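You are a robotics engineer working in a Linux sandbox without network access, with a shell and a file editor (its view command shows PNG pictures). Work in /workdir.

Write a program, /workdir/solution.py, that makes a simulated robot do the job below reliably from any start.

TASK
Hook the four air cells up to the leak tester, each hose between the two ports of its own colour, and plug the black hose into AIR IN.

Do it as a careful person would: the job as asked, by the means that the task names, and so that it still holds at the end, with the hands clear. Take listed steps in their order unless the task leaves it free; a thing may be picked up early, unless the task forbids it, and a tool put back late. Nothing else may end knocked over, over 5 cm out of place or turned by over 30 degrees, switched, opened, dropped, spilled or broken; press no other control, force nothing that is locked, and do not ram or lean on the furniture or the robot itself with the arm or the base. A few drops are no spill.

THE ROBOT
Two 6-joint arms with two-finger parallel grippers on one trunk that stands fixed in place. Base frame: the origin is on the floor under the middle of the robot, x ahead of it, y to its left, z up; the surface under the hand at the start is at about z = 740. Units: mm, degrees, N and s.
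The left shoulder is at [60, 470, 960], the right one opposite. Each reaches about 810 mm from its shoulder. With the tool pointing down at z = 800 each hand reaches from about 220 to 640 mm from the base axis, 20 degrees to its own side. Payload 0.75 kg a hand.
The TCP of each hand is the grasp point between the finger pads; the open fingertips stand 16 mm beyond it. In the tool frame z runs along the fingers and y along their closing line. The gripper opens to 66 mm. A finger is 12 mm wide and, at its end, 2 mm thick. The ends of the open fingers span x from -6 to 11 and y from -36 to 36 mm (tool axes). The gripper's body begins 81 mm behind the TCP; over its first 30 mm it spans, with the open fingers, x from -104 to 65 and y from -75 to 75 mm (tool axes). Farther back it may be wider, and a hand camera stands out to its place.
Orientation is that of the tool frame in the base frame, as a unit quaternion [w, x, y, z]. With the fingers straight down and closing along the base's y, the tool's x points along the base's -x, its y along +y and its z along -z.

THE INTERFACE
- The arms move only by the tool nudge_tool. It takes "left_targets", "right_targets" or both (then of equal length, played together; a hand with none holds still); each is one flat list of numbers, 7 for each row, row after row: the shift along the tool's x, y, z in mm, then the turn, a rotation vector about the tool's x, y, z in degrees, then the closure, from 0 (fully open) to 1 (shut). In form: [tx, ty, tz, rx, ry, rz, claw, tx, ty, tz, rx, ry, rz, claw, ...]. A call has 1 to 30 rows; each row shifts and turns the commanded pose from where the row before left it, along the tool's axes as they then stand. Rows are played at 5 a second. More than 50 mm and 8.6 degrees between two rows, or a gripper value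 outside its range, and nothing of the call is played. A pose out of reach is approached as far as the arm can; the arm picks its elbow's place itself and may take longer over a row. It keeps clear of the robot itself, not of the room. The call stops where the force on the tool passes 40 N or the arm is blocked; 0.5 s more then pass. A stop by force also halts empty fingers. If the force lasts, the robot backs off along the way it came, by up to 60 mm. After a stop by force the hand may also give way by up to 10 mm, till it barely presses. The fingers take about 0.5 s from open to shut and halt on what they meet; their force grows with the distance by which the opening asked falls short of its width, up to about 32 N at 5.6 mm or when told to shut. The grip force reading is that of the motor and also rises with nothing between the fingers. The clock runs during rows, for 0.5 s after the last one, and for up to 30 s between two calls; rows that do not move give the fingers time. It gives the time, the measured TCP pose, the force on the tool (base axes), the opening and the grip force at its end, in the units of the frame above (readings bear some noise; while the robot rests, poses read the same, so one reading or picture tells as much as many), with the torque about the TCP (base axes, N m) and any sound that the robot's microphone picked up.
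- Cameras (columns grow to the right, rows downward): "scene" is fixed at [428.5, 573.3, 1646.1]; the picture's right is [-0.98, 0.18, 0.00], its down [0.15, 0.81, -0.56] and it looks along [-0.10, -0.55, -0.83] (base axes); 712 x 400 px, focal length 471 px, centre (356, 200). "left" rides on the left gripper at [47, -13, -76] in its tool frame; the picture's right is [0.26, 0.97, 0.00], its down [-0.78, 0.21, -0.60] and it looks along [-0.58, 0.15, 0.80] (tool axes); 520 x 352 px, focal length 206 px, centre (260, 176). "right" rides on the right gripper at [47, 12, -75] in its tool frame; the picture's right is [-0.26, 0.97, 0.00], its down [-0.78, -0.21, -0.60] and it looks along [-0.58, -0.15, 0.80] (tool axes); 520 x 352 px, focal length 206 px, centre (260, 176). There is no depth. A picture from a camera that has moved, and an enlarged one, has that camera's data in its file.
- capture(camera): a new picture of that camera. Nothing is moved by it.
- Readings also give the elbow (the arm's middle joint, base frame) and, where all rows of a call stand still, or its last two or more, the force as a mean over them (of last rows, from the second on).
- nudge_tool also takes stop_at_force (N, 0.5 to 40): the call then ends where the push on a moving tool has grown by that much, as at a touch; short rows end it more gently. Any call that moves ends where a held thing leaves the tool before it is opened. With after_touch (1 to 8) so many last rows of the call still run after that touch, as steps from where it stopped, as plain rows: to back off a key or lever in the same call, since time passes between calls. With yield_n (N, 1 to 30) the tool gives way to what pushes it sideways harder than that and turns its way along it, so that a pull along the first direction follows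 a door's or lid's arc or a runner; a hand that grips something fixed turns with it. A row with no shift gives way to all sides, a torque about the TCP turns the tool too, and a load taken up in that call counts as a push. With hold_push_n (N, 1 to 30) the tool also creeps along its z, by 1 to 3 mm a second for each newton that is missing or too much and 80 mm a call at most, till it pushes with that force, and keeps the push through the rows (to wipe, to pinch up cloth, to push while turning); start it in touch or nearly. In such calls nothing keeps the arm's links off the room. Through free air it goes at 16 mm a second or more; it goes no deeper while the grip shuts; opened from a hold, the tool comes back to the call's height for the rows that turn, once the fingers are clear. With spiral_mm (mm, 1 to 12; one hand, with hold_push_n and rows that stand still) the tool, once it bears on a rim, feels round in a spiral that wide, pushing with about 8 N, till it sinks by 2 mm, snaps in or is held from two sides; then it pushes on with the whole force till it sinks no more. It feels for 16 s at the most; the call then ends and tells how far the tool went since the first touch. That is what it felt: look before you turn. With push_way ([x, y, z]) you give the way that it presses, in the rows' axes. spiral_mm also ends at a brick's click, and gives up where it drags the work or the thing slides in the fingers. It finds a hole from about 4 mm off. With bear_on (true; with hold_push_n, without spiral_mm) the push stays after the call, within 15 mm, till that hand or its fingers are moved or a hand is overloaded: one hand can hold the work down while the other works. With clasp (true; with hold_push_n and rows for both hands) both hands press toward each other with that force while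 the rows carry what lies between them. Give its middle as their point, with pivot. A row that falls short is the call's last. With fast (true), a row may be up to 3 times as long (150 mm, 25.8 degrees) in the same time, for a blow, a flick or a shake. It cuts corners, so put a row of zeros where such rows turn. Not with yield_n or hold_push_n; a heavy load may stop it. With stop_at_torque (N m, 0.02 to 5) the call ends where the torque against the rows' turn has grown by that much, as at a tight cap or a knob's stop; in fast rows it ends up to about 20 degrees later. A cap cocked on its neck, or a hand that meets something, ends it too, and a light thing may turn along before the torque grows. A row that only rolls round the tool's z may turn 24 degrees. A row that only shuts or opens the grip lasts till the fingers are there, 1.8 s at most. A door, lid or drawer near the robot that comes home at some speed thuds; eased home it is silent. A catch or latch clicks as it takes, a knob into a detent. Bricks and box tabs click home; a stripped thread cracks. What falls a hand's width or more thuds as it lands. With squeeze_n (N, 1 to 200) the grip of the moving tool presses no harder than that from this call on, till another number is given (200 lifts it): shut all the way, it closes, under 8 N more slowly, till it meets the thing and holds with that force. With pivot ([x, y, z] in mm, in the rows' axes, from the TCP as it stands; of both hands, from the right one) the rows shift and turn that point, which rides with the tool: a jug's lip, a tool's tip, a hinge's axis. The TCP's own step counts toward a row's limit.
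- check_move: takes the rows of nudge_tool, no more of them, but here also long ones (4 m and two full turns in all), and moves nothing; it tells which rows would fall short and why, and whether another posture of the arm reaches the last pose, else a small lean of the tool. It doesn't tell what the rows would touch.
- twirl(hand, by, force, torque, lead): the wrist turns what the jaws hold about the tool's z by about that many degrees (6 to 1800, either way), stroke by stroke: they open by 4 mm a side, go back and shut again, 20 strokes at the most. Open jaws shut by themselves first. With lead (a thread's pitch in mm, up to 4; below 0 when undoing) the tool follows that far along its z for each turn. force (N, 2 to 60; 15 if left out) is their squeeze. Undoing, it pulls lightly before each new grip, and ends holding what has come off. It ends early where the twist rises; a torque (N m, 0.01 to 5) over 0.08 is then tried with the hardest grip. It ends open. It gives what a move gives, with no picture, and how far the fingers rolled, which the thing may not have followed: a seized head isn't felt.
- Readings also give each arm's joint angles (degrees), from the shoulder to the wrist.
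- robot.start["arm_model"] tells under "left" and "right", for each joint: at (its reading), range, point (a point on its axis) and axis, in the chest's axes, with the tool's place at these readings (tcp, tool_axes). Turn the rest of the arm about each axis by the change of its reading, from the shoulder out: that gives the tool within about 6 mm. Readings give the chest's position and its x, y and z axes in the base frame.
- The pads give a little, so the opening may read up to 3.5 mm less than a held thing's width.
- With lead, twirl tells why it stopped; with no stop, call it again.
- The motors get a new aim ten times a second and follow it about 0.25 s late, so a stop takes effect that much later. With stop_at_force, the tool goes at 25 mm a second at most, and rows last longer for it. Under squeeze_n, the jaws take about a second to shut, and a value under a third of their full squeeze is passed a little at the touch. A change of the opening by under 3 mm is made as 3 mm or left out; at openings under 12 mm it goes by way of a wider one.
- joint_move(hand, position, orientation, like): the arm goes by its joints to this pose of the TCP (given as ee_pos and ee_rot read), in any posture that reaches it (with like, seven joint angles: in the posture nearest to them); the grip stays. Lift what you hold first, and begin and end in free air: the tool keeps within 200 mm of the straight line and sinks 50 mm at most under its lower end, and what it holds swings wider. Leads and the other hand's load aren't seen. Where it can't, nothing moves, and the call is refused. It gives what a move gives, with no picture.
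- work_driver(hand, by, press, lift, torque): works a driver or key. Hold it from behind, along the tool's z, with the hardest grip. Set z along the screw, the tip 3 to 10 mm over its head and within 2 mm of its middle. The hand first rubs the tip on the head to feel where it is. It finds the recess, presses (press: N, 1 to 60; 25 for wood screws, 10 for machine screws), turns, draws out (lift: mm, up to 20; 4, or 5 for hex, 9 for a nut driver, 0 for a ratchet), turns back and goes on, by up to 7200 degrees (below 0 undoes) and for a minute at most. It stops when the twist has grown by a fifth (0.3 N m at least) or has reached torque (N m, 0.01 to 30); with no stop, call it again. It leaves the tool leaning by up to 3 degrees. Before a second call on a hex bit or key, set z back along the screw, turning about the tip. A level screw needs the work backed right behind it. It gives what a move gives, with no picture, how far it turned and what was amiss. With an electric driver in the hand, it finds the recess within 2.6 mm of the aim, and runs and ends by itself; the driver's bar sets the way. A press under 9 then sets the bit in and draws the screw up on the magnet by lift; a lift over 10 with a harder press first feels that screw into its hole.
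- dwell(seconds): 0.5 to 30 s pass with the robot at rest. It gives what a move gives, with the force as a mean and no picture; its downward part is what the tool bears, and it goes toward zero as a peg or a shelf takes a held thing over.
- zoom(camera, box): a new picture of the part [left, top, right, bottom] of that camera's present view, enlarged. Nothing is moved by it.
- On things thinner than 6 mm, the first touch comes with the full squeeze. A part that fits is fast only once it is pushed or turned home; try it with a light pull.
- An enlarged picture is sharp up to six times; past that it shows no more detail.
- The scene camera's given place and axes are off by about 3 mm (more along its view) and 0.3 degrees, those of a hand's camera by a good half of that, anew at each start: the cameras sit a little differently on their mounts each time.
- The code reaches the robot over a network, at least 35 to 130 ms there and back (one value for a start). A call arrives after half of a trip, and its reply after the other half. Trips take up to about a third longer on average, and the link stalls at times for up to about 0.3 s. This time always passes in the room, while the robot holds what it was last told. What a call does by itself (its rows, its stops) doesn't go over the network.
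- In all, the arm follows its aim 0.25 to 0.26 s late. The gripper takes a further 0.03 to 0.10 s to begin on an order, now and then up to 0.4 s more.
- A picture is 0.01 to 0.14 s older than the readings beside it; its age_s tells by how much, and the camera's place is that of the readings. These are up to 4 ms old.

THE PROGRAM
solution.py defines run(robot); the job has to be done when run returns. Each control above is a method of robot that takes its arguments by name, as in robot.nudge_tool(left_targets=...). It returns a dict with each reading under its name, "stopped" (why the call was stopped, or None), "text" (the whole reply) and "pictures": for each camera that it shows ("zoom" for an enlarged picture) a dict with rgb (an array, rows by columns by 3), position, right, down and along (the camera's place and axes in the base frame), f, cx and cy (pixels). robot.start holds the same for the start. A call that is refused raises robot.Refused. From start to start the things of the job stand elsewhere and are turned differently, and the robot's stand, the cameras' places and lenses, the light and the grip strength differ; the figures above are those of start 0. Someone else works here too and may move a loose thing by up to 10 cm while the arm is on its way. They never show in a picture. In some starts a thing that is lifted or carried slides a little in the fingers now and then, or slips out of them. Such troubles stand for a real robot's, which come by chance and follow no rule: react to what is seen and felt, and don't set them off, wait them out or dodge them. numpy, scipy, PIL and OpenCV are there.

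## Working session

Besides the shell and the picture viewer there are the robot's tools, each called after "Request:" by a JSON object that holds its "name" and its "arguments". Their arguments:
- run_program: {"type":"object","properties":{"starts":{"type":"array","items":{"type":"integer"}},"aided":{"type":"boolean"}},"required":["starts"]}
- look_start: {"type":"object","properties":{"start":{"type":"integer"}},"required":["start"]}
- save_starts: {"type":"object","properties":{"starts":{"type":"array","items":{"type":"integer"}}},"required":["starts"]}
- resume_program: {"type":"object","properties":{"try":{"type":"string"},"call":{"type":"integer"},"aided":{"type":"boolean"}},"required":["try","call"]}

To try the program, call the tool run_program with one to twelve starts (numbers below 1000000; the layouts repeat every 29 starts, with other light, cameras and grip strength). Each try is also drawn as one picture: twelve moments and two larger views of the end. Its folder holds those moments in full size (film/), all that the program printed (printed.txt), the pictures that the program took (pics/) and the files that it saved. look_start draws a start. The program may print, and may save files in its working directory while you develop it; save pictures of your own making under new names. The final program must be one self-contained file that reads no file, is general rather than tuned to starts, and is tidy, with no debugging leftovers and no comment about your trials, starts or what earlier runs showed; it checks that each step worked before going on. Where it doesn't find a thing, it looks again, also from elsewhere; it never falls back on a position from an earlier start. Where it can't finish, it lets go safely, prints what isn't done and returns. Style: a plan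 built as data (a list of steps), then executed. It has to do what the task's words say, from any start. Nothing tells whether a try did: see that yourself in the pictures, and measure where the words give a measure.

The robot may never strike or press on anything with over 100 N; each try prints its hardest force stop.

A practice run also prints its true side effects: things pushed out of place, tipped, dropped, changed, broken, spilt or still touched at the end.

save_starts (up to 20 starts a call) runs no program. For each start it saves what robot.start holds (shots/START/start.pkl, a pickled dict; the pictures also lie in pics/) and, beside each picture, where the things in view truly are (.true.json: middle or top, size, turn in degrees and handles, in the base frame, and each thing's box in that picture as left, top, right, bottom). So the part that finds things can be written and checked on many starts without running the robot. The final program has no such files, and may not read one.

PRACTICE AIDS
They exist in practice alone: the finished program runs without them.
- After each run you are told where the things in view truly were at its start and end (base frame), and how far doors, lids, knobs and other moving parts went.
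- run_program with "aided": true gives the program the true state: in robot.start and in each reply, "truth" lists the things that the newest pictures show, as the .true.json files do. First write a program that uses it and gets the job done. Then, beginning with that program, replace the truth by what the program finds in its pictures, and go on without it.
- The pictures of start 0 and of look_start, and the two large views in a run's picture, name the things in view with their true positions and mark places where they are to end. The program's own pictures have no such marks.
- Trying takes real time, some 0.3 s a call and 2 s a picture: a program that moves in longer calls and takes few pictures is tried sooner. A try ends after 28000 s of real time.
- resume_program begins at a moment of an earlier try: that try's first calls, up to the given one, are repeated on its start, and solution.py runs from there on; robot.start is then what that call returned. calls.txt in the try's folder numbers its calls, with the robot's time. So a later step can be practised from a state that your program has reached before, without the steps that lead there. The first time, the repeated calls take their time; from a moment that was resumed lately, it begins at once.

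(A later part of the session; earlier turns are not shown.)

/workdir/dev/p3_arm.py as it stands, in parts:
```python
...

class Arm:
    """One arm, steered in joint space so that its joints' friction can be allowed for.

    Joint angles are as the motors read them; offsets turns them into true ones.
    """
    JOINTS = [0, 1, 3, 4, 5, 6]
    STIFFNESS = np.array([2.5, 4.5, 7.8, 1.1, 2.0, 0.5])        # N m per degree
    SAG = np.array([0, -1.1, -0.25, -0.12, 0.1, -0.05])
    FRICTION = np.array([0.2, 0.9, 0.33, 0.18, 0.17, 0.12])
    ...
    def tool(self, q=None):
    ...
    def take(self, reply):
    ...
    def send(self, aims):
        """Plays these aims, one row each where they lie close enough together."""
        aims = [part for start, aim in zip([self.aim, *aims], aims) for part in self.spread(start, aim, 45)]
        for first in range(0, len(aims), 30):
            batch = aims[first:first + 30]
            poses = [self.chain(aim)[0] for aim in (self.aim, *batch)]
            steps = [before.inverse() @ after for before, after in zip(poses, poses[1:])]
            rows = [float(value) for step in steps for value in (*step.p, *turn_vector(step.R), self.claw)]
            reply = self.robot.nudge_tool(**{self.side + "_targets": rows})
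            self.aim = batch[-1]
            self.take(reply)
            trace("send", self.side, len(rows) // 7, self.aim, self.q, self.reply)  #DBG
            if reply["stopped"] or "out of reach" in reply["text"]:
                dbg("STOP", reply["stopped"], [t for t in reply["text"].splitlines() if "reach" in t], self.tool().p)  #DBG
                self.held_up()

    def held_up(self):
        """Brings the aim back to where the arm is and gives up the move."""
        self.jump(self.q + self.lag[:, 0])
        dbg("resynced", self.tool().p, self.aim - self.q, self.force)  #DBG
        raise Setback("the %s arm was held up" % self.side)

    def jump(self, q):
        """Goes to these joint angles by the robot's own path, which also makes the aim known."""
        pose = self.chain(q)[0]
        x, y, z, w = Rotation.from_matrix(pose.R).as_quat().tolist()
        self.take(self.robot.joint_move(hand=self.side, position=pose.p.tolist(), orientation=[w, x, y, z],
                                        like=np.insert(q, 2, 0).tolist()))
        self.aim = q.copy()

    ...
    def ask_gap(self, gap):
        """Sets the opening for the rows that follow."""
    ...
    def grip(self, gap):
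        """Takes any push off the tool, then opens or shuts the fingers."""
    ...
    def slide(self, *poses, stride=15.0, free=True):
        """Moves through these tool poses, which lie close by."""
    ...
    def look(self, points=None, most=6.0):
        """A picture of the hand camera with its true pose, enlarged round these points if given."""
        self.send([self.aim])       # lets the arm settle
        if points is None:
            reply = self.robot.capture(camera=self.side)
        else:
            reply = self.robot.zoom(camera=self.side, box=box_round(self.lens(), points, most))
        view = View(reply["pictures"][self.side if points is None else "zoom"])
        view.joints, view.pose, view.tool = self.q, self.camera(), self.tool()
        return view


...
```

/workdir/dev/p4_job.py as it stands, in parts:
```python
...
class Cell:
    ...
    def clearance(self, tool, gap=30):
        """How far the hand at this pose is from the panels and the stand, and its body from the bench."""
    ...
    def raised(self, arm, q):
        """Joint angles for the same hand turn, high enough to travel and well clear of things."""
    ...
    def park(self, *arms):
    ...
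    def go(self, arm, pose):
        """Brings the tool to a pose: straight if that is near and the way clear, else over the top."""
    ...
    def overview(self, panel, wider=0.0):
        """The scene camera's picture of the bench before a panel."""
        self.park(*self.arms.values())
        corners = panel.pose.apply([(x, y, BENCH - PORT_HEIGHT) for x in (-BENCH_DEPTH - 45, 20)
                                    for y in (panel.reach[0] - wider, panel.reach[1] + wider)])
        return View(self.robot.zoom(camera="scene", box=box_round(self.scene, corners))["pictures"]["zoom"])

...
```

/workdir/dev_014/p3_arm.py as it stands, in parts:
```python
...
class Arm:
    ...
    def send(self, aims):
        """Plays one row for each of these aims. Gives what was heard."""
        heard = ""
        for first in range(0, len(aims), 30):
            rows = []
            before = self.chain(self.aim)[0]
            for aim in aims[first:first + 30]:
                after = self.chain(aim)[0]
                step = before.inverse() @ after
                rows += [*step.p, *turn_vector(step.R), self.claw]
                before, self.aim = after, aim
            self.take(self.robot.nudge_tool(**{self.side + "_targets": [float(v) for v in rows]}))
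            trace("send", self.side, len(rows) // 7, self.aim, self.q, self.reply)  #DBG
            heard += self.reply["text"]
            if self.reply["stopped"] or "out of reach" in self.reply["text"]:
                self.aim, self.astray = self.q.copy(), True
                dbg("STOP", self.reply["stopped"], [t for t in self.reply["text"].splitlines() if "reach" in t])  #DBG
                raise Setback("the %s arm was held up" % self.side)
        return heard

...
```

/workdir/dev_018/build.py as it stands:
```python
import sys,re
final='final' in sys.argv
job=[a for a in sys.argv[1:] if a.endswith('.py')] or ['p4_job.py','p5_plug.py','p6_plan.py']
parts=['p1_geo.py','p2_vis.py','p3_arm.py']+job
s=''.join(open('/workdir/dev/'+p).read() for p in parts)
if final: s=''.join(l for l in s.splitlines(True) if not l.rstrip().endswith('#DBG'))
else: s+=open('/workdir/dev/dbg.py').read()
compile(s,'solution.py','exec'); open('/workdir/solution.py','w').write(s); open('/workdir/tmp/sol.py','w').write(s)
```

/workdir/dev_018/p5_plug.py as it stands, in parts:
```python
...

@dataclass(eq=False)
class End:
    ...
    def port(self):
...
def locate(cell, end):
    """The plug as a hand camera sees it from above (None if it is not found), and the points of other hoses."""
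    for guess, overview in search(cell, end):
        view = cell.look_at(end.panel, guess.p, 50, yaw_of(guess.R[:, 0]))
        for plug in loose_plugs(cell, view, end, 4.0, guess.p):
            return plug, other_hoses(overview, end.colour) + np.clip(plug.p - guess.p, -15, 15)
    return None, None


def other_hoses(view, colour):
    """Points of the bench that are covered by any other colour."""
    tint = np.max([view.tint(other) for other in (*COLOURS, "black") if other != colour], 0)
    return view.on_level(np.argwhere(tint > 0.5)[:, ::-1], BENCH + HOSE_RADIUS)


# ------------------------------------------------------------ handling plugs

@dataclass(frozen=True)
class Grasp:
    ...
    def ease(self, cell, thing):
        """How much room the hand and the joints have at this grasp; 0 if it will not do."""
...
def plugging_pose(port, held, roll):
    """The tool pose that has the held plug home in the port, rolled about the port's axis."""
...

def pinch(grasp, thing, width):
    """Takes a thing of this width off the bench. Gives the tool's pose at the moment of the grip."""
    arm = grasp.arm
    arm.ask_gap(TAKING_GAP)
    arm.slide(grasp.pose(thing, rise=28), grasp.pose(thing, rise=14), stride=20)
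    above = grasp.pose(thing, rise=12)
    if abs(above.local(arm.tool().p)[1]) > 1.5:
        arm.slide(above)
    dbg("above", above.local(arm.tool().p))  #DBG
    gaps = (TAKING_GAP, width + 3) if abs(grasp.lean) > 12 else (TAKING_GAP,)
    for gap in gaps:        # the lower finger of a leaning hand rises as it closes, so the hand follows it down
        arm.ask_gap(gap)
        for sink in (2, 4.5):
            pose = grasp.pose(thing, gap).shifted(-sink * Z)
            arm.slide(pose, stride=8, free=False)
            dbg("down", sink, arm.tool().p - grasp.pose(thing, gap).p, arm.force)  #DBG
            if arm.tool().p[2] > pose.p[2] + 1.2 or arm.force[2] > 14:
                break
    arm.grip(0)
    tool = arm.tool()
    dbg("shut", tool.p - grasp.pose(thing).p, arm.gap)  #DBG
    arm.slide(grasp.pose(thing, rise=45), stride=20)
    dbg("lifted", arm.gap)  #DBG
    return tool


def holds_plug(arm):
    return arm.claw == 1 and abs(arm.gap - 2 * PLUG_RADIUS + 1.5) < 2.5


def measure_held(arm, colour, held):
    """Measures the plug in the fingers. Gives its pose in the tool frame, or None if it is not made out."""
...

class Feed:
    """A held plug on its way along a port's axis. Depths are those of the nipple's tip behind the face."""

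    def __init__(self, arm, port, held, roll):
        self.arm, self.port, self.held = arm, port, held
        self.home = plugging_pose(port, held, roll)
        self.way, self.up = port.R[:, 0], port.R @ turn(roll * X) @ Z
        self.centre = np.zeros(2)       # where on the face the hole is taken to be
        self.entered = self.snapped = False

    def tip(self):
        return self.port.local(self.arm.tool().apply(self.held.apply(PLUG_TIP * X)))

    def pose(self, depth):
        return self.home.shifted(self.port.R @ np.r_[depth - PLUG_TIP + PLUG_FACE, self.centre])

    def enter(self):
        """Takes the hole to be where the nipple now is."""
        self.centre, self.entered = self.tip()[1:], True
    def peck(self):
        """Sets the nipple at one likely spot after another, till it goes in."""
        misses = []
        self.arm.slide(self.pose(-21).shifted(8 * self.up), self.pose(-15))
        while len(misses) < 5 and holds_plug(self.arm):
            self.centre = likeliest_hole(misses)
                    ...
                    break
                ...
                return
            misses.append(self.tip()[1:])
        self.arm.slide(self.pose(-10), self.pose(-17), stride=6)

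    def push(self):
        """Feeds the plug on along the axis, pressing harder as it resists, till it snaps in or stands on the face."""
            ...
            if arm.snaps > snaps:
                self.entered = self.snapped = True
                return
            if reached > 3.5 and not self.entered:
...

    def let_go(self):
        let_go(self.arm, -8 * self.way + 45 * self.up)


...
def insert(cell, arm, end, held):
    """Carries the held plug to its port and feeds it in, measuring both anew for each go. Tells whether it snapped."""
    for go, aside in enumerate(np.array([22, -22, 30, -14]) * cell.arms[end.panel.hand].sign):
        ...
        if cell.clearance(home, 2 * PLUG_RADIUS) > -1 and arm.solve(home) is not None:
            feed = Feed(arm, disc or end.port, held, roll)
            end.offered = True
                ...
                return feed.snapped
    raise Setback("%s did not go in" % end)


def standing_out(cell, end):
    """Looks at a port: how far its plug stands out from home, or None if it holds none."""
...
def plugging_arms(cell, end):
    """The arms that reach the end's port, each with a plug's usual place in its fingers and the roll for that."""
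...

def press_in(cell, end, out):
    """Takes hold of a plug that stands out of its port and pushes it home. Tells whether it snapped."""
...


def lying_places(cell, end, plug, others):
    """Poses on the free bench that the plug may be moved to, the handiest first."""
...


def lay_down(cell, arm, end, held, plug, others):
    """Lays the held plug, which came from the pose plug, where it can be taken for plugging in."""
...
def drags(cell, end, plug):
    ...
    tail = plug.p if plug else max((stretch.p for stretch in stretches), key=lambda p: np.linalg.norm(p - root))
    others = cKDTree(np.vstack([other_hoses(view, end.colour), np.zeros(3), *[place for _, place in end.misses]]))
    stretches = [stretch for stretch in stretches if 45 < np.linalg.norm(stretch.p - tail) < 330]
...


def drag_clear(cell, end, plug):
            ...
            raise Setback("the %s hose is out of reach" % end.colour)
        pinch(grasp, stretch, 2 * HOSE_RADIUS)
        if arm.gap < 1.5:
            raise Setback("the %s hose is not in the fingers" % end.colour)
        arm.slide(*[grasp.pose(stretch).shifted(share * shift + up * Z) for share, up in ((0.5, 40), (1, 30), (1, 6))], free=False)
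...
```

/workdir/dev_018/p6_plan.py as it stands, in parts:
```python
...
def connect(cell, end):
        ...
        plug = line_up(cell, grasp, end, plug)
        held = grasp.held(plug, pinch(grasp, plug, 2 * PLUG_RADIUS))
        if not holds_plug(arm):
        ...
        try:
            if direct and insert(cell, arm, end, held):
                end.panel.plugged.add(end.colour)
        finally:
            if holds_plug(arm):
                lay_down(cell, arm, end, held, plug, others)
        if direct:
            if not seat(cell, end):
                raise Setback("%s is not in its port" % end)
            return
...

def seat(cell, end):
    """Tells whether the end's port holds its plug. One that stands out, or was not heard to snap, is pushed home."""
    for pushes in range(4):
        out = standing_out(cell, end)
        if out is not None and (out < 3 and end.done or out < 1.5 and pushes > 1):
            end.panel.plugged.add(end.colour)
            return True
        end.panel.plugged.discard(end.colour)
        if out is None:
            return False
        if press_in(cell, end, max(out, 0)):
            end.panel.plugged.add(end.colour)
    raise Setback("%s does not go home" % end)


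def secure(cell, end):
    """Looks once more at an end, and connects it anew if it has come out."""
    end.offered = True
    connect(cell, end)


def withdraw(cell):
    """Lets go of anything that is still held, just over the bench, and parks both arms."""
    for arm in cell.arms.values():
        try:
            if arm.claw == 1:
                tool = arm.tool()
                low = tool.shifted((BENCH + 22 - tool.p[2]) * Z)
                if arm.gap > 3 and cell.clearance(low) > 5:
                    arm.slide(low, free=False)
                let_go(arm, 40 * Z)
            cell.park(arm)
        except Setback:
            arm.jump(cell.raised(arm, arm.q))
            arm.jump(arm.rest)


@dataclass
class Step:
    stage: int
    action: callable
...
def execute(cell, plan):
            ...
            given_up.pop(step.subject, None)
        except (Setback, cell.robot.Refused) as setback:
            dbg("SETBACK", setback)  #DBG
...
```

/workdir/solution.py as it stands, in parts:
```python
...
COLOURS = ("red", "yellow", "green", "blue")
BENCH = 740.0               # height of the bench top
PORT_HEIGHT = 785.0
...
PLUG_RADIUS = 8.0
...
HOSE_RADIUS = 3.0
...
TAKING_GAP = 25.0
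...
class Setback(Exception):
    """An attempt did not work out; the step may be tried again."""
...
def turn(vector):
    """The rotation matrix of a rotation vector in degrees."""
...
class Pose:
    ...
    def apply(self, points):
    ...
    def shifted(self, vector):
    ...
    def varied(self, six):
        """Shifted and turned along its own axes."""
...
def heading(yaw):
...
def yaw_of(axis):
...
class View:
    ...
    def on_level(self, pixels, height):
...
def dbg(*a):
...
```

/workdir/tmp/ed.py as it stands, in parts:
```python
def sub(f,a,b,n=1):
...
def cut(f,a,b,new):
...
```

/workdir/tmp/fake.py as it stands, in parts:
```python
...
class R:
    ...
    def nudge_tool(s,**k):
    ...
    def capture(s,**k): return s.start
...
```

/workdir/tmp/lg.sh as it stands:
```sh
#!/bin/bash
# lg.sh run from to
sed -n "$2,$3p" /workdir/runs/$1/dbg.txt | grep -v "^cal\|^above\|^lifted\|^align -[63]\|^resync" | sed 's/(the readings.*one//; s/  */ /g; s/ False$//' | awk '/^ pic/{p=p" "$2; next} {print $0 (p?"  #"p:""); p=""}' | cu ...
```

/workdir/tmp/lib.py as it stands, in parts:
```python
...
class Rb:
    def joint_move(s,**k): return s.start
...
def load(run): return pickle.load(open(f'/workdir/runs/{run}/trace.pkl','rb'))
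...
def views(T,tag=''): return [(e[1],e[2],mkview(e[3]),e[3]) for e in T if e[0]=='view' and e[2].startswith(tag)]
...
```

View /workdir/tmp/a.png

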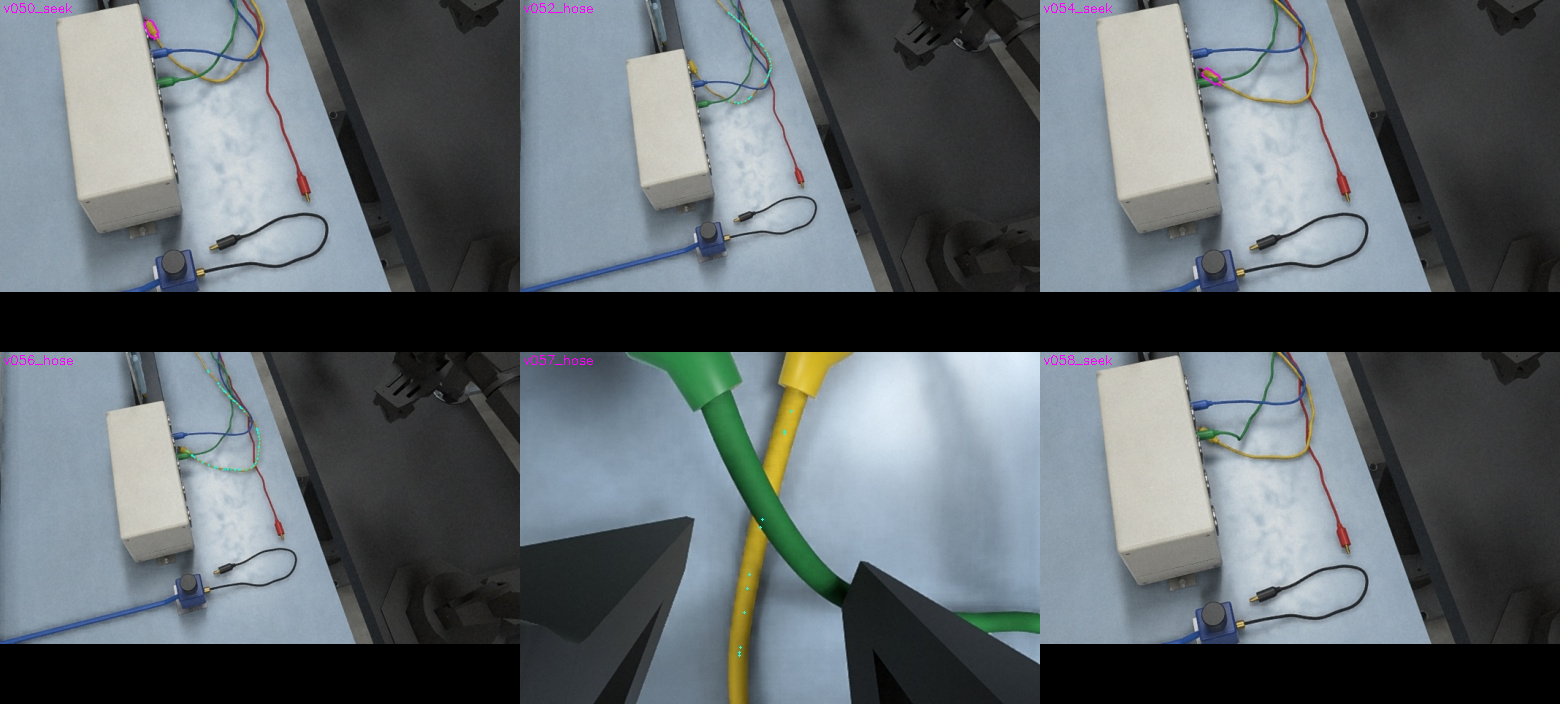

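```bash
cd /workdir && cat > tmp/e2.py <<'EOF'
import sys; sys.path.insert(0,'/workdir/tmp')
from ed import *
f='p5_plug.py'
sub(f,'other_hoses(overview, end.colour)','other_hoses(cell, overview, end.colour)')
sub(f,'other_hoses(view, end.colour)','other_hoses(cell, view, end.colour)')
cut(f,'def other_hoses','\n\n# ------------------------------------------------------------ handling','''def other_hoses(cell, view, colour):
    """Points of the bench that are covered by any other colour, or over which a hose hangs from its port."""
    tint = np.max([view.tint(other) for other in (*COLOURS, "black") if other != colour], 0)
    hanging = [panel.port(other).apply([-out, 0, BENCH + HOSE_RADIUS - PORT_HEIGHT])
               for panel in cell.panels for other in panel.plugged for out in range(20, 110, 10)]
    return np.vstack([view.on_level(np.argwhere(tint > 0.5)[:, ::-1], BENCH + HOSE_RADIUS), *hanging])
''')
sub(f,'''def pinch(grasp, thing, width):
    """Takes a thing of this width off the bench. Gives the tool's pose at the moment of the grip."""''',
'''def pinch(grasp, thing, width):
    """Grips a thing of this width that lies on the bench."""''')
cut(f,'''    tool = arm.tool()
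    dbg("shut"''','def holds_plug','''    dbg("shut", arm.tool().p - grasp.pose(thing).p, arm.gap)  #DBG


def pick_up(cell, grasp, plug):
    """Lifts a plug, drawing it back first from under any hose that crosses its nipple. Gives its pose in the fingers."""
    pinch(grasp, plug, 2 * PLUG_RADIUS)
    held = grasp.held(plug, grasp.arm.tool())
    drawn = [plug.shifted(-back * heading(yaw_of(plug.R[:, 0]))) for back in (25, 15)]
    place = next((place for place in drawn if grasp.ease(cell, place) > 1), plug)
    grasp.arm.slide(grasp.pose(place, rise=6), grasp.pose(place, rise=45), stride=20)
    dbg("lifted", grasp.arm.gap, "back", np.linalg.norm(place.p - plug.p))  #DBG
    return held


''')
cut(f,'class Feed:','    def tip(self)','''class Feed:
    """A held plug on its way along a port's axis. Depths are those of the nipple's tip behind the face."""

    def __init__(self, arm, end, port, held, roll):
        self.arm, self.end, self.port, self.held = arm, end, port, held
        self.home = plugging_pose(port, held, roll)
        self.way, self.up = port.R[:, 0], port.R @ turn(roll * X) @ Z
        self.centre = np.zeros(2)       # where on the face the hole is taken to be
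        self.entered = False

''')
sub(f,'''            misses.append(self.tip()[1:])
        self.arm.slide(self.pose(-10), self.pose(-17), stride=6)
''','''            misses.append(self.tip()[1:])
''')
sub(f,'''                self.entered = self.snapped = True
''','''                self.entered = True
                self.end.panel.plugged.add(self.end.colour)
''')
sub(f,'''    def let_go(self):
''','''    def back_out(self):
        """Draws the plug back clear of the face, or lets go of it if it is stuck."""
        try:
            self.arm.slide(self.pose(-10), self.pose(-17), stride=6)
        except Setback:
            self.let_go()
            raise

    def let_go(self):
''')
sub(f,"measuring both anew for each go. Tells whether it snapped.","measuring both anew for each go.")
cut(f,'            feed = Feed(arm, disc or end.port','    raise Setback("%s did not go in"','''            feed = Feed(arm, end, disc or end.port, held, roll)
            end.offered = True
            with suppress(Setback):
                feed.peck()
            if feed.entered:
                return feed.let_go()
            feed.back_out()
''')
cut(f,'def press_in','def lying_places','''def take_hold(cell, end, out):
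    """Grips a plug that stands so far out of its port."""
    for arm, held, roll in plugging_arms(cell, end):
        feed = Feed(arm, end, end.port, held, roll)
        pose = feed.home.shifted(-out * feed.way)
        arm.ask_gap(TAKING_GAP + 4)
        cell.go(arm, pose.shifted(-8 * feed.way + 45 * feed.up))
        arm.slide(pose.shifted(15 * feed.up), pose, stride=10, free=False)
        arm.grip(0)
        feed = Feed(arm, end, end.port, measure_held(arm, end.colour, held) or held, roll)
        feed.enter()
        return feed
    raise Setback("%s is out of reach" % end)


def press_in(cell, end, out):
    """Pushes a plug home that stands out of its port."""
    feed = take_hold(cell, end, out)
    if holds_plug(feed.arm):
        feed.push()
    feed.let_go()


def take_out(cell, end, out):
    """Draws a plug out of its port and lays it down, to be rid of a hose that may be caught on its nipple."""
    others = other_hoses(cell, cell.overview(end.panel), end.colour)
    feed = take_hold(cell, end, out)
    feed.back_out()
    if holds_plug(feed.arm):
        lay_down(cell, feed.arm, end, feed.held, end.port.varied([-150, 0, BENCH + PLUG_RADIUS - PORT_HEIGHT, 0, 0, 0]), others)
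    else:
        feed.let_go()


''')
sub(f,'''        pinch(grasp, stretch, 2 * HOSE_RADIUS)
''','''        pinch(grasp, stretch, 2 * HOSE_RADIUS)
        arm.slide(grasp.pose(stretch, rise=45), stride=20)
''')
f='p6_plan.py'
sub(f,"held = grasp.held(plug, pinch(grasp, plug, 2 * PLUG_RADIUS))","held = pick_up(cell, grasp, plug)")
sub(f,'''            if direct and insert(cell, arm, end, held):
                end.panel.plugged.add(end.colour)
''','''            if direct:
                insert(cell, arm, end, held)
''')
cut(f,'def seat','def secure','''def seat(cell, end):
    """Tells whether the end's port holds its plug, home. One that stands out, or was not heard to snap, is pushed on.

    If that does not help, it is taken out again.
    """
    for pushes in range(3):
        out = standing_out(cell, end)
        if out is not None and (out < 3 and end.done or out < 1.5 and pushes == 2):
            end.panel.plugged.add(end.colour)
            return True
        end.panel.plugged.discard(end.colour)
        if out is None:
            break
        if pushes == 2:
            take_out(cell, end, out)
        else:
            press_in(cell, end, max(out, 0))
    end.offered = False
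    return False


''')
cut(f,'def withdraw','@dataclass','''def withdraw(cell):
    """Lets go of anything that is still held, just over the bench, and parks both arms."""
    for arm in cell.arms.values():
        if arm.claw == 1:
            low = arm.tool().shifted((BENCH + 22 - arm.tool().p[2]) * Z)
            with suppress(Setback):
                if arm.gap > 3 and cell.clearance(low) > 15:
                    arm.slide(low, free=False)
            with suppress(Setback):
                let_go(arm, 40 * Z)
        try:
            cell.park(arm)
        except Setback:
            for q in (cell.raised(arm, arm.q), arm.rest):
                with suppress(Setback):
                    arm.jump(q)


''')
sub(f,"except (Setback, cell.robot.Refused) as setback:","except Setback as setback:")
f='p3_arm.py'
sub(f,'''            reply = self.robot.nudge_tool(**{self.side + "_targets": rows})
            self.aim = batch[-1]
            self.take(reply)
''','''            self.take(call(self.robot, "nudge_tool", **{self.side + "_targets": rows}))
            self.aim = batch[-1]
''')
sub(f,'''if reply["stopped"] or "out of reach" in reply["text"]:
                dbg("STOP", reply["stopped"], [t for t in reply["text"]''','''if self.reply["stopped"] or "out of reach" in self.reply["text"]:
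                dbg("STOP", self.reply["stopped"], [t for t in self.reply["text"]''')
sub(f,'''        self.jump(self.q + self.lag[:, 0])
''','''        self.aim = self.q.copy()
        self.jump(self.q + self.lag[:, 0])
''')
sub(f,'''        self.take(self.robot.joint_move(hand=self.side, position=pose.p.tolist(), orientation=[w, x, y, z],
                                        like=np.insert(q, 2, 0).tolist()))''','''        self.take(call(self.robot, "joint_move", hand=self.side, position=pose.p.tolist(), orientation=[w, x, y, z],
                       like=np.insert(q, 2, 0).tolist()))''')
sub(f,'self.robot.capture(camera=self.side)','call(self.robot, "capture", camera=self.side)')
sub(f,'self.robot.zoom(camera=self.side, box','call(self.robot, "zoom", camera=self.side, box')
sub('p4_job.py','self.robot.zoom(camera="scene", box','call(self.robot, "zoom", camera="scene", box')
sub(f,'''class Arm:''','''def call(robot, control, **arguments):
    """Works one of the robot's controls. A refusal is a setback."""
    try:
        return getattr(robot, control)(**arguments)
    except robot.Refused as refusal:
        raise Setback("the robot refused: %s" % refusal) from refusal


class Arm:''')
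EOF
python3 tmp/e2.py && python3 dev/build.py && grep -n "snapped" dev/p[3-6]*.py; python3 -m pyflakes solution.py 2>&1 | head
```

```text
python3.13: No module named pyflakes
```

```bash
cd /workdir && cat > tmp/lint.py <<'EOF'
import ast,sys,builtins,re
src=open(sys.argv[1] if len(sys.argv)>1 else '/workdir/solution.py').read(); t=ast.parse(src)
names=[n for n in ast.walk(t) if isinstance(n,ast.Name)]
defined=set(dir(builtins))|{n.id for n in names if not isinstance(n.ctx,ast.Load)}|{n.name for n in ast.walk(t) if isinstance(n,(ast.FunctionDef,ast.ClassDef))}|{a.arg for a in ast.walk(t) if isinstance(a,ast.arg)}|{(a.asname or a.name).split('.')[0] for a in ast.walk(t) if isinstance(a,ast.alias)}|{h.name for h in ast.walk(t) if isinstance(h,ast.ExceptHandler)}
loaded={n.id for n in names if isinstance(n.ctx,ast.Load)}|{n.attr for n in ast.walk(t) if isinstance(n,ast.Attribute) and isinstance(n.ctx,ast.Load)}
print('undefined',{n.id for n in names if isinstance(n.ctx,ast.Load)}-defined)
print('unused',sorted((defined-set(dir(builtins))|{n.attr for n in ast.walk(t) if isinstance(n,ast.Attribute) and isinstance(n.ctx,ast.Store)})-loaded-{None}))
for f in ast.walk(t):
    if isinstance(f,ast.FunctionDef):
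        st={n.id for n in ast.walk(f) if isinstance(n,ast.Name) and isinstance(n.ctx,ast.Store)}|{a.arg for a in f.args.args}
        u=st-{n.id for n in ast.walk(f) if isinstance(n,ast.Name) and isinstance(n.ctx,ast.Load)}-{'_','self'}
        if u: print('  local unused',f.name,u)
print('long lines',[i+1 for i,l in enumerate(src.splitlines()) if len(l)>120 and '#DBG' not in l], len(src.splitlines()))
EOF
python3 tmp/lint.py
```

```text
undefined set()
unused ['_', '__init__', '__matmul__', '__str__', 'run', 'time']
  local unused lying_places {'x'}
long lines [508, 645, 770, 958, 1114, 1328, 1413, 1441, 1577, 1589, 1590, 1593] 1596
```

Request:
{"name": "run_program", "arguments": {"starts": [7,15,24,2,11,13]}}

```text
start 7: the program ran to its end; ended at 661 s after 523 calls; force stops 1, the hardest at 40 N; side effects: none; picture: runs/019_start7/film.png
truly, at the start (base frame, mm): green hose middle [302.0, -257.0, 743.0]; green hose plug middle [290.0, 61.0, 748.0], turned 5.0 degrees; green hose plug middle [310.0, -576.0, 748.0], turned -2.0 degrees; red hose middle [319.0, -126.0, 743.0]; red hose plug middle [307.0, 193.0, 748.0], turned 15.0 degrees; red hose plug middle [327.0, -444.0, 748.0], turned -7.0 degrees; blue hose middle [469.0, -262.0, 743.0]; blue hose plug middle [478.0, 56.0, 748.0], turned -5.0 degrees; blue hose plug middle [469.0, -581.0, 748.0], turned -1.0 degrees; yellow hose middle [439.0, -178.0, 743.0]; yellow hose plug middle [457.0, 140.0, 748.0], turned -6.0 degrees; yellow hose plug middle [417.0, -496.0, 748.0], turned -7.0 degrees; black hose middle [381.0, 275.0, 746.0]; black hose plug middle [439.0, 211.0, 748.0], turned 41.0 degrees
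truly, at the end (base frame, mm): green hose middle [375.0, -216.0, 763.0]; green hose plug middle [503.0, -3.0, 785.0], turned 78.0 degrees; green hose plug middle [503.0, -431.0, 785.0], turned 90.0 degrees; red hose middle [363.0, -76.0, 760.0]; red hose plug middle [502.0, 113.0, 785.0], turned -12.0 degrees; red hose plug middle [503.0, -263.0, 785.0], turned -89.0 degrees; blue hose middle [351.0, -209.0, 756.0]; blue hose plug middle [503.0, -61.0, 785.0], turned -85.0 degrees; blue hose plug middle [503.0, -347.0, 785.0], turned -88.0 degrees; yellow hose middle [349.0, -83.0, 757.0]; yellow hose plug middle [503.0, 55.0, 785.0], turned -1.0 degrees; yellow hose plug middle [503.0, -179.0, 785.0], turned -88.0 degrees; black hose middle [411.0, 229.0, 757.0]; black hose plug middle [503.0, 171.0, 785.0], turned 91.0 degrees
time 661.0

start 15: the program ran to its end; ended at 749 s after 588 calls; force stops 3, the hardest at 40 N; side effects: none; picture: runs/019_start15/film.png
truly, at the start (base frame, mm): green hose middle [407.0, -173.0, 747.0]; green hose plug middle [545.0, 105.0, 753.0], turned 164.0 degrees; green hose plug middle [371.0, -481.0, 748.0], turned -173.0 degrees; red hose middle [363.0, -26.0, 743.0]; red hose plug middle [334.0, 290.0, 748.0], turned 48.0 degrees; red hose plug middle [392.0, -340.0, 748.0], turned -71.0 degrees; blue hose middle [509.0, -234.0, 743.0]; blue hose plug middle [527.0, 73.0, 748.0], turned 14.0 degrees; blue hose plug middle [501.0, -544.0, 748.0], turned 16.0 degrees; yellow hose middle [508.0, -143.0, 744.0]; yellow hose plug middle [468.0, 171.0, 748.0], turned 6.0 degrees; yellow hose plug middle [545.0, -457.0, 748.0], turned 0.0 degrees; black hose middle [434.0, 336.0, 746.0]; black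 hose plug middle [498.0, 299.0, 748.0], turned 63.0 degrees
truly, at the end (base frame, mm): green hose middle [424.0, -168.0, 764.0]; green hose plug middle [552.0, 47.0, 785.0], turned -89.0 degrees; green hose plug middle [553.0, -381.0, 785.0], turned 91.0 degrees; red hose middle [414.0, -23.0, 760.0]; red hose plug middle [554.0, 163.0, 785.0], turned 89.0 degrees; red hose plug middle [553.0, -213.0, 785.0], turned -87.0 degrees; blue hose middle [402.0, -167.0, 756.0]; blue hose plug middle [553.0, -11.0, 785.0], turned 89.0 degrees; blue hose plug middle [552.0, -297.0, 785.0], turned -89.0 degrees; yellow hose middle [400.0, -38.0, 757.0]; yellow hose plug middle [553.0, 105.0, 785.0], turned 86.0 degrees; yellow hose plug middle [553.0, -129.0, 785.0], turned 78.0 degrees; black hose middle [461.0, 277.0, 756.0]; black hose plug middle [552.0, 221.0, 785.0], turned 87.0 degrees
time 749.2

start 24: the program ran to its end; ended at 782 s after 629 calls; force stops 5, the hardest at 40 N; side effects: none; picture: runs/019_start24/film.png
truly, at the start (base frame, mm): green hose middle [377.0, -247.0, 744.0]; green hose plug middle [451.0, 63.0, 748.0], turned -35.0 degrees; green hose plug middle [328.0, -561.0, 748.0], turned -5.0 degrees; red hose middle [357.0, -144.0, 743.0]; red hose plug middle [416.0, 150.0, 748.0], turned -174.0 degrees; red hose plug middle [287.0, -444.0, 748.0], turned 4.0 degrees; blue hose middle [311.0, -90.0, 745.0]; blue hose plug middle [298.0, 219.0, 748.0], turned 170.0 degrees; blue hose plug middle [426.0, -369.0, 748.0], turned -169.0 degrees; yellow hose middle [366.0, -81.0, 744.0]; yellow hose plug middle [351.0, 234.0, 748.0], turned -9.0 degrees; yellow hose plug middle [389.0, -393.0, 748.0], turned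 -9.0 degrees; black hose middle [332.0, 348.0, 746.0]; black hose plug middle [392.0, 307.0, 748.0], turned 59.0 degrees
truly, at the end (base frame, mm): green hose middle [329.0, -165.0, 756.0]; green hose plug middle [453.0, 47.0, 785.0], turned 89.0 degrees; green hose plug middle [452.0, -381.0, 785.0], turned -88.0 degrees; red hose middle [317.0, -39.0, 757.0]; red hose plug middle [453.0, 163.0, 785.0], turned 87.0 degrees; red hose plug middle [453.0, -213.0, 785.0], turned -93.0 degrees; blue hose middle [313.0, -115.0, 757.0]; blue hose plug middle [453.0, -11.0, 785.0], turned -89.0 degrees; blue hose plug middle [453.0, -297.0, 785.0], turned -88.0 degrees; yellow hose middle [294.0, -15.0, 759.0]; yellow hose plug middle [452.0, 105.0, 785.0], turned -74.0 degrees; yellow hose plug middle [453.0, -129.0, 785.0], turned -87.0 degrees; black hose middle [362.0, 277.0, 757.0]; black hose plug middle [454.0, 221.0, 785.0], turned 90.0 degrees
time 781.7

start 2: the program ran to its end; ended at 1101 s after 871 calls; force stops 0; side effects: none; picture: runs/019_start2/film.png
truly, at the start (base frame, mm): green hose middle [372.0, -295.0, 743.0]; green hose plug middle [425.0, 15.0, 748.0], turned 16.0 degrees; green hose plug middle [309.0, -604.0, 748.0], turned -24.0 degrees; red hose middle [283.0, -109.0, 743.0]; red hose plug middle [277.0, 209.0, 748.0], turned 11.0 degrees; red hose plug middle [286.0, -427.0, 748.0], turned -7.0 degrees; blue hose middle [309.0, -147.0, 744.0]; blue hose plug middle [311.0, 168.0, 748.0], turned 3.0 degrees; blue hose plug middle [212.0, -433.0, 748.0], turned -38.0 degrees; yellow hose middle [390.0, -174.0, 744.0]; yellow hose plug middle [357.0, 143.0, 748.0], turned -179.0 degrees; yellow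 hose plug middle [423.0, -489.0, 748.0], turned 179.0 degrees; black hose middle [341.0, 283.0, 746.0]; black hose plug middle [415.0, 264.0, 748.0], turned 67.0 degrees
truly, at the end (base frame, mm): green hose middle [332.0, -234.0, 758.0]; green hose plug middle [453.0, -4.0, 785.0], turned 87.0 degrees; green hose plug middle [453.0, -431.0, 785.0], turned -88.0 degrees; red hose middle [313.0, -74.0, 760.0]; red hose plug middle [453.0, 113.0, 785.0], turned 75.0 degrees; red hose plug middle [452.0, -263.0, 785.0], turned -82.0 degrees; blue hose middle [227.0, -65.0, 656.0]; blue hose plug middle [452.0, -61.0, 785.0], turned -90.0 degrees; yellow hose middle [298.0, -84.0, 756.0]; yellow hose plug middle [453.0, 55.0, 785.0], turned -83.0 degrees; yellow hose plug middle [453.0, -179.0, 785.0], turned -70.0 degrees; black hose middle [361.0, 227.0, 756.0]; black hose plug middle [452.0, 171.0, 785.0], turned 93.0 degrees
Not done: the blue hose's plug for the rack (the blue hose is not in the fingers).
time 1100.9

start 11: the program ran to its end; ended at 660 s after 534 calls; force stops 0; side effects: none; picture: runs/019_start11/film.png
truly, at the start (base frame, mm): green hose middle [367.0, -222.0, 744.0]; green hose plug middle [415.0, 90.0, 748.0], turned 175.0 degrees; green hose plug middle [322.0, -536.0, 748.0], turned -116.0 degrees; red hose middle [312.0, -59.0, 743.0]; red hose plug middle [287.0, 258.0, 748.0], turned 20.0 degrees; red hose plug middle [312.0, -376.0, 748.0], turned -43.0 degrees; blue hose middle [488.0, -205.0, 743.0]; blue hose plug middle [501.0, 114.0, 748.0], turned -1.0 degrees; blue hose plug middle [471.0, -523.0, 748.0], turned -4.0 degrees; yellow hose middle [385.0, -88.0, 743.0]; yellow hose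 plug middle [350.0, 226.0, 748.0], turned 6.0 degrees; yellow hose plug middle [425.0, -400.0, 748.0], turned -6.0 degrees; black hose middle [378.0, 325.0, 746.0]; black hose plug middle [431.0, 265.0, 748.0], turned 53.0 degrees
truly, at the end (base frame, mm): green hose middle [378.0, -165.0, 759.0]; green hose plug middle [503.0, 47.0, 785.0], turned 89.0 degrees; green hose plug middle [503.0, -381.0, 785.0], turned -90.0 degrees; red hose middle [364.0, -26.0, 761.0]; red hose plug middle [503.0, 163.0, 785.0], turned 86.0 degrees; red hose plug middle [503.0, -213.0, 785.0], turned -90.0 degrees; blue hose middle [449.0, -202.0, 762.0]; blue hose plug middle [503.0, -11.0, 785.0], turned -91.0 degrees; blue hose plug middle [503.0, -297.0, 785.0], turned 90.0 degrees; yellow hose middle [351.0, -39.0, 755.0]; yellow hose plug middle [503.0, 105.0, 785.0], turned -59.0 degrees; yellow hose plug middle [503.0, -129.0, 785.0], turned 87.0 degrees; black hose middle [411.0, 279.0, 757.0]; black hose plug middle [503.0, 221.0, 785.0], turned 88.0 degrees
time 659.5

start 13: the program ran to its end; ended at 620 s after 552 calls; force stops 3, the hardest at 40 N; side effects: none; picture: runs/019_start13/film.png
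truly, at the start (base frame, mm): green hose middle [257.0, -145.0, 743.0]; green hose plug middle [263.0, 174.0, 748.0], turned 2.0 degrees; green hose plug middle [237.0, -463.0, 748.0], turned -8.0 degrees; red hose middle [238.0, -56.0, 743.0]; red hose plug middle [251.0, 261.0, 748.0], turned 14.0 degrees; red hose plug middle [230.0, -375.0, 748.0], turned -14.0 degrees; blue hose middle [336.0, -168.0, 743.0]; blue hose plug middle [319.0, 150.0, 748.0], turned 4.0 degrees; blue hose plug middle [349.0, -487.0, 748.0], turned 1.0 degrees; yellow hose middle [388.0, -160.0, 743.0]; yellow hose plug middle [380.0, 158.0, 748.0], turned 4.0 degrees; yellow hose plug middle [392.0, -479.0, 748.0], turned -3.0 degrees; black hose middle [329.0, 307.0, 746.0]; black hose plug middle [385.0, 243.0, 748.0], turned 59.0 degrees
truly, at the end (base frame, mm): green hose middle [326.0, -166.0, 762.0]; green hose plug middle [453.0, 47.0, 785.0], turned -82.0 degrees; green hose plug middle [453.0, -381.0, 785.0], turned -86.0 degrees; red hose middle [314.0, -23.0, 761.0]; red hose plug middle [453.0, 163.0, 785.0], turned 74.0 degrees; red hose plug middle [453.0, -213.0, 785.0], turned -87.0 degrees; blue hose middle [302.0, -172.0, 757.0]; blue hose plug middle [452.0, -11.0, 785.0], turned -88.0 degrees; blue hose plug middle [452.0, -297.0, 785.0], turned -84.0 degrees; yellow hose middle [303.0, -46.0, 756.0]; yellow hose plug middle [453.0, 105.0, 785.0], turned 85.0 degrees; yellow hose plug middle [453.0, -129.0, 785.0], turned 80.0 degrees; black hose middle [361.0, 279.0, 758.0]; black hose plug middle [453.0, 221.0, 785.0], turned 87.0 degrees
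time 620.2
```

```bash
cd /workdir; python3 tmp/st.py 019 | cut -c1-150; grep -n "=====" runs/019_start2/dbg.txt | cut -c1-90
```

```text
019_start2 grasps 10 lay 2 drag 10 ports 9 pecks 8 snaps 8 stops 0 astray 2 maxF 24.5
      318 SETBACK the blue hose is not in the fingers
      343 SETBACK the blue hose is not in the fingers
      404 SETBACK the blue hose is not in the fingers
      429 SETBACK the blue hose is not in the fingers
      454 SETBACK the blue hose is not in the fingers
      479 ASTRAY [401.8  -64.48 776.81] [404.83 -53.71 803.51]
      481 SETBACK the right arm was held up
      512 SETBACK the blue hose is not in the fingers
      541 SETBACK the blue hose is not in the fingers
      588 ASTRAY [ 388.55 -104.36  773.02] [ 396.72 -124.64  763.5 ]
      590 SETBACK the right arm was held up
      619 SETBACK the blue hose is not in the fingers
019_start7 grasps 11 lay 2 drag 0 ports 10 pecks 9 snaps 9 stops 1 astray 0 maxF 35.0
      190 STOP stopped in row 1 (right hand): the force on the tool passed its limit at 40 N  [] [491.35  -9.88 794.83]
019_start11 grasps 10 lay 1 drag 1 ports 10 pecks 9 snaps 9 stops 0 astray 0 maxF 31.5
      271 SETBACK no clear way for the right arm
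019_start13 grasps 11 lay 2 drag 0 ports 9 pecks 9 snaps 9 stops 3 astray 0 maxF 38.5
      126 STOP stopped in row 1 (left hand): the force on the tool passed its limit at 40 N  [] [437.36 -10.83 793.47]
      130 STOP stopped in row 1 (left hand): the force on the tool passed its limit at 40 N  [] [437.69 -10.35 793.54]
      147 STOP stopped in row 1 (left hand): the force on the tool passed its limit at 40 N  [] [440.12  -9.66 793.72]
019_start15 grasps 11 lay 1 drag 0 ports 11 pecks 11 snaps 9 stops 4 astray 0 maxF 38.5
      86 SETBACK the blue tester is not in the fingers
      143 STOP stopped in row 1 (right hand): the force on the tool passed its limit at 40 N  [] [540.07  -9.87 799.17]
      148 STOP stopped in row 1 (right hand): the arm was blocked; the commanded pose is now the measured one [] [540.54  -9.86 79
      198 STOP stopped in row 1 (right hand): the force on the tool passed its limit at 40 N  [] [548.15  47.2  794.57]
      202 STOP stopped in row 1 (right hand): the force on the tool passed its limit at 40 N  [] [548.6   47.24 794.76]
019_start24 grasps 14 lay 2 drag 2 ports 9 pecks 9 snaps 9 stops 5 astray 1 maxF 38.5
      72 SETBACK the green tester is not in the fingers
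      86 SETBACK the green tester is not in the fingers
      201 STOP stopped in row 1 (left hand): the force on the tool passed its limit at 40 N  [] [437.99 104.74 794.17]
      349 STOP stopped in row 1 (right hand): the force on the tool passed its limit at 40 N  [] [ 439.05 -376.12  794.24]
      352 STOP stopped in row 1 (right hand): the force on the tool passed its limit at 40 N  [] [ 439.67 -376.21  794.15]
      375 SETBACK the green hose is not in the fingers
      396 ASTRAY [407.11   9.37 778.07] [403.65   1.88 757.21]
      398 SETBACK the right arm was held up
      446 STOP stopped in row 1 (left hand): the force on the tool passed its limit at 40 N  [] [433.89  46.29 797.19]
      450 STOP stopped in row 1 (left hand): the force on the tool passed its limit at 40 N  [] [439.72  46.51 798.59]
1:===== survey the tester 3 t 3.10
19:===== survey the rack 3 t 29.60
59:===== connect the green hose's plug for the tester 6 t 81.00
113:===== connect the blue hose's plug for the tester 6 t 178.00
147:===== connect the yellow hose's plug for the tester 6 t 222.60
181:===== connect the red hose's plug for the tester 6 t 265.90
214:===== connect the yellow hose's plug for the rack 6 t 309.00
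248:===== connect the red hose's plug for the rack 6 t 353.10
294:===== connect the blue hose's plug for the rack 6 t 422.10
319:===== connect the blue hose's plug for the rack 5 t 476.00
344:===== connect the green hose's plug for the rack 6 t 524.60
381:===== connect the blue hose's plug for the rack 4 t 569.10
405:===== connect the blue hose's plug for the rack 3 t 622.00
430:===== connect the blue hose's plug for the rack 2 t 670.20
455:===== connect the blue hose's plug for the rack 1 t 719.50
482:===== secure the green hose's plug for the rack 4 t 769.00
485:===== secure the blue hose's plug for the rack 4 t 773.80
513:===== secure the blue hose's plug for the rack 3 t 832.00
542:===== secure the red hose's plug for the rack 4 t 893.60
545:===== secure the yellow hose's plug for the rack 4 t 899.00
548:===== secure the red hose's plug for the tester 4 t 901.40
551:===== secure the yellow hose's plug for the tester 4 t 910.70
554:===== secure the blue hose's plug for the tester 4 t 912.80
557:===== secure the green hose's plug for the tester 4 t 915.70
560:===== secure the blue hose's plug for the rack 2 t 918.00
591:===== secure the blue hose's plug for the rack 1 t 986.30
620:===== connect the black hose's plug for the tester 8 t 1047.50
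654:===== secure the green hose's plug for the tester 4 t 1084.10
657:===== secure the blue hose's plug for the tester 4 t 1087.30
660:===== secure the yellow hose's plug for the tester 4 t 1089.40
663:===== secure the red hose's plug for the tester 4 t 1092.30
666:===== secure the black hose's plug for the tester 4 t 1094.40
```

View /workdir/runs/019_start2/film.png

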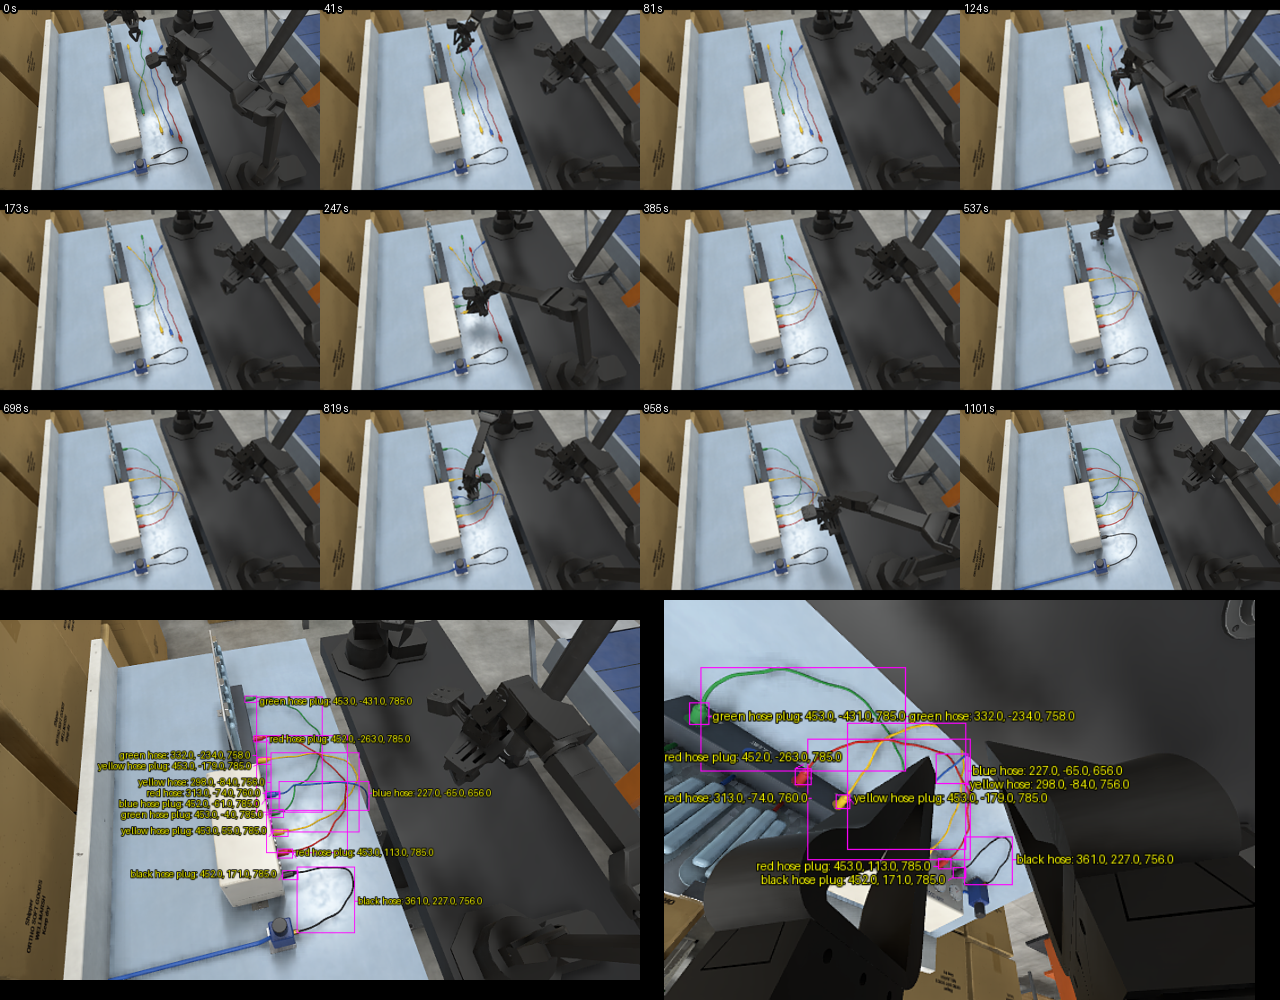

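```bash
cd /workdir && tmp/lg.sh 019_start2 294 345 | head -40; python3 - <<'EOF'
import sys; sys.path.insert(0,'/workdir/tmp')
from lib import *
T=load('019_start2')
V=[(n,t,v,d) for n,t,v,d in views(T) if d['joints'] is None]
print([(n,t,d['colour']) for n,t,v,d in V][:30])
EOF
```

```text
===== connect the blue hose's plug for the rack 6 t 422.10
seek []  # 74
seek []  # 75
seek []  # 76
seek []  # 77
seek []  # 78
seek []  # 79
seek []  # 80
seek []  # 81
DRAG [269.75 -84.99 743. ] right 15 0 0 [ 89.79 -49.29 0. ]  # 82
down 2 [ 0.18 1.06 -1.56] [ -8.8 -14.8 5.8]  # 83
down 4.50 [ 0.18 1.16 -1.56] [-2. -3.5 9.8]
shut [ 0.47 1.06 -1.46] 0.00
SETBACK the blue hose is not in the fingers
===== connect the blue hose's plug for the rack 5 t 476.00
seek []  # 84
seek []  # 85
seek []  # 86
seek []  # 87
seek []  # 88
seek []  # 89
seek []  # 90
seek []  # 91
DRAG [298.15 -80.53 743. ] right 15 0 0 [ 69.91 -49.22 0. ]  # 92
down 2 [-0.54 0.48 -1.45] [ 2.4 3. 12.7]  # 93
down 4.50 [-0.53 0.68 -1.44] [ 3.8 4.5 15.1]
shut [-0.43 0.68 -1.34] 0.00
SETBACK the blue hose is not in the fingers
===== connect the green hose's plug for the rack 6 t 524.60
[(22, 'seek', 'red'), (23, 'seek', 'yellow'), (24, 'seek', 'green'), (25, 'seek', 'blue'), (26, 'seek', 'red'), (27, 'seek', 'yellow'), (28, 'seek', 'green'), (29, 'seek', 'blue'), (30, 'seek', 'green'), (33, 'seek', 'green'), (41, 'seek', 'blue'), (47, 'seek', 'yellow'), (53, 'seek', 'red'), (59, 'seek', 'yellow'), (65, 'seek', 'red'), (68, 'seek', 'red'), (74, 'seek', 'blue'), (75, 'seek', 'blue'), (82, 'hose', None), (84, 'seek', 'blue'), (85, 'seek', 'blue'), (92, 'hose', None), (94, 'seek', 'green'), (100, 'seek', 'blue'), (101, 'seek', 'blue'), (108, 'hose', None), (110, 'seek', 'blue'), (111, 'seek', 'blue'), (118, 'hose', None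), (120, 'seek', 'blue')]
```

```bash
cd /workdir && python3 tmp/m.py tmp/a.png 3 1 runs/019_start2/v0{29,41,47,53,59,65,68,82,83}_*.jpg
```

```text
(no output)
```

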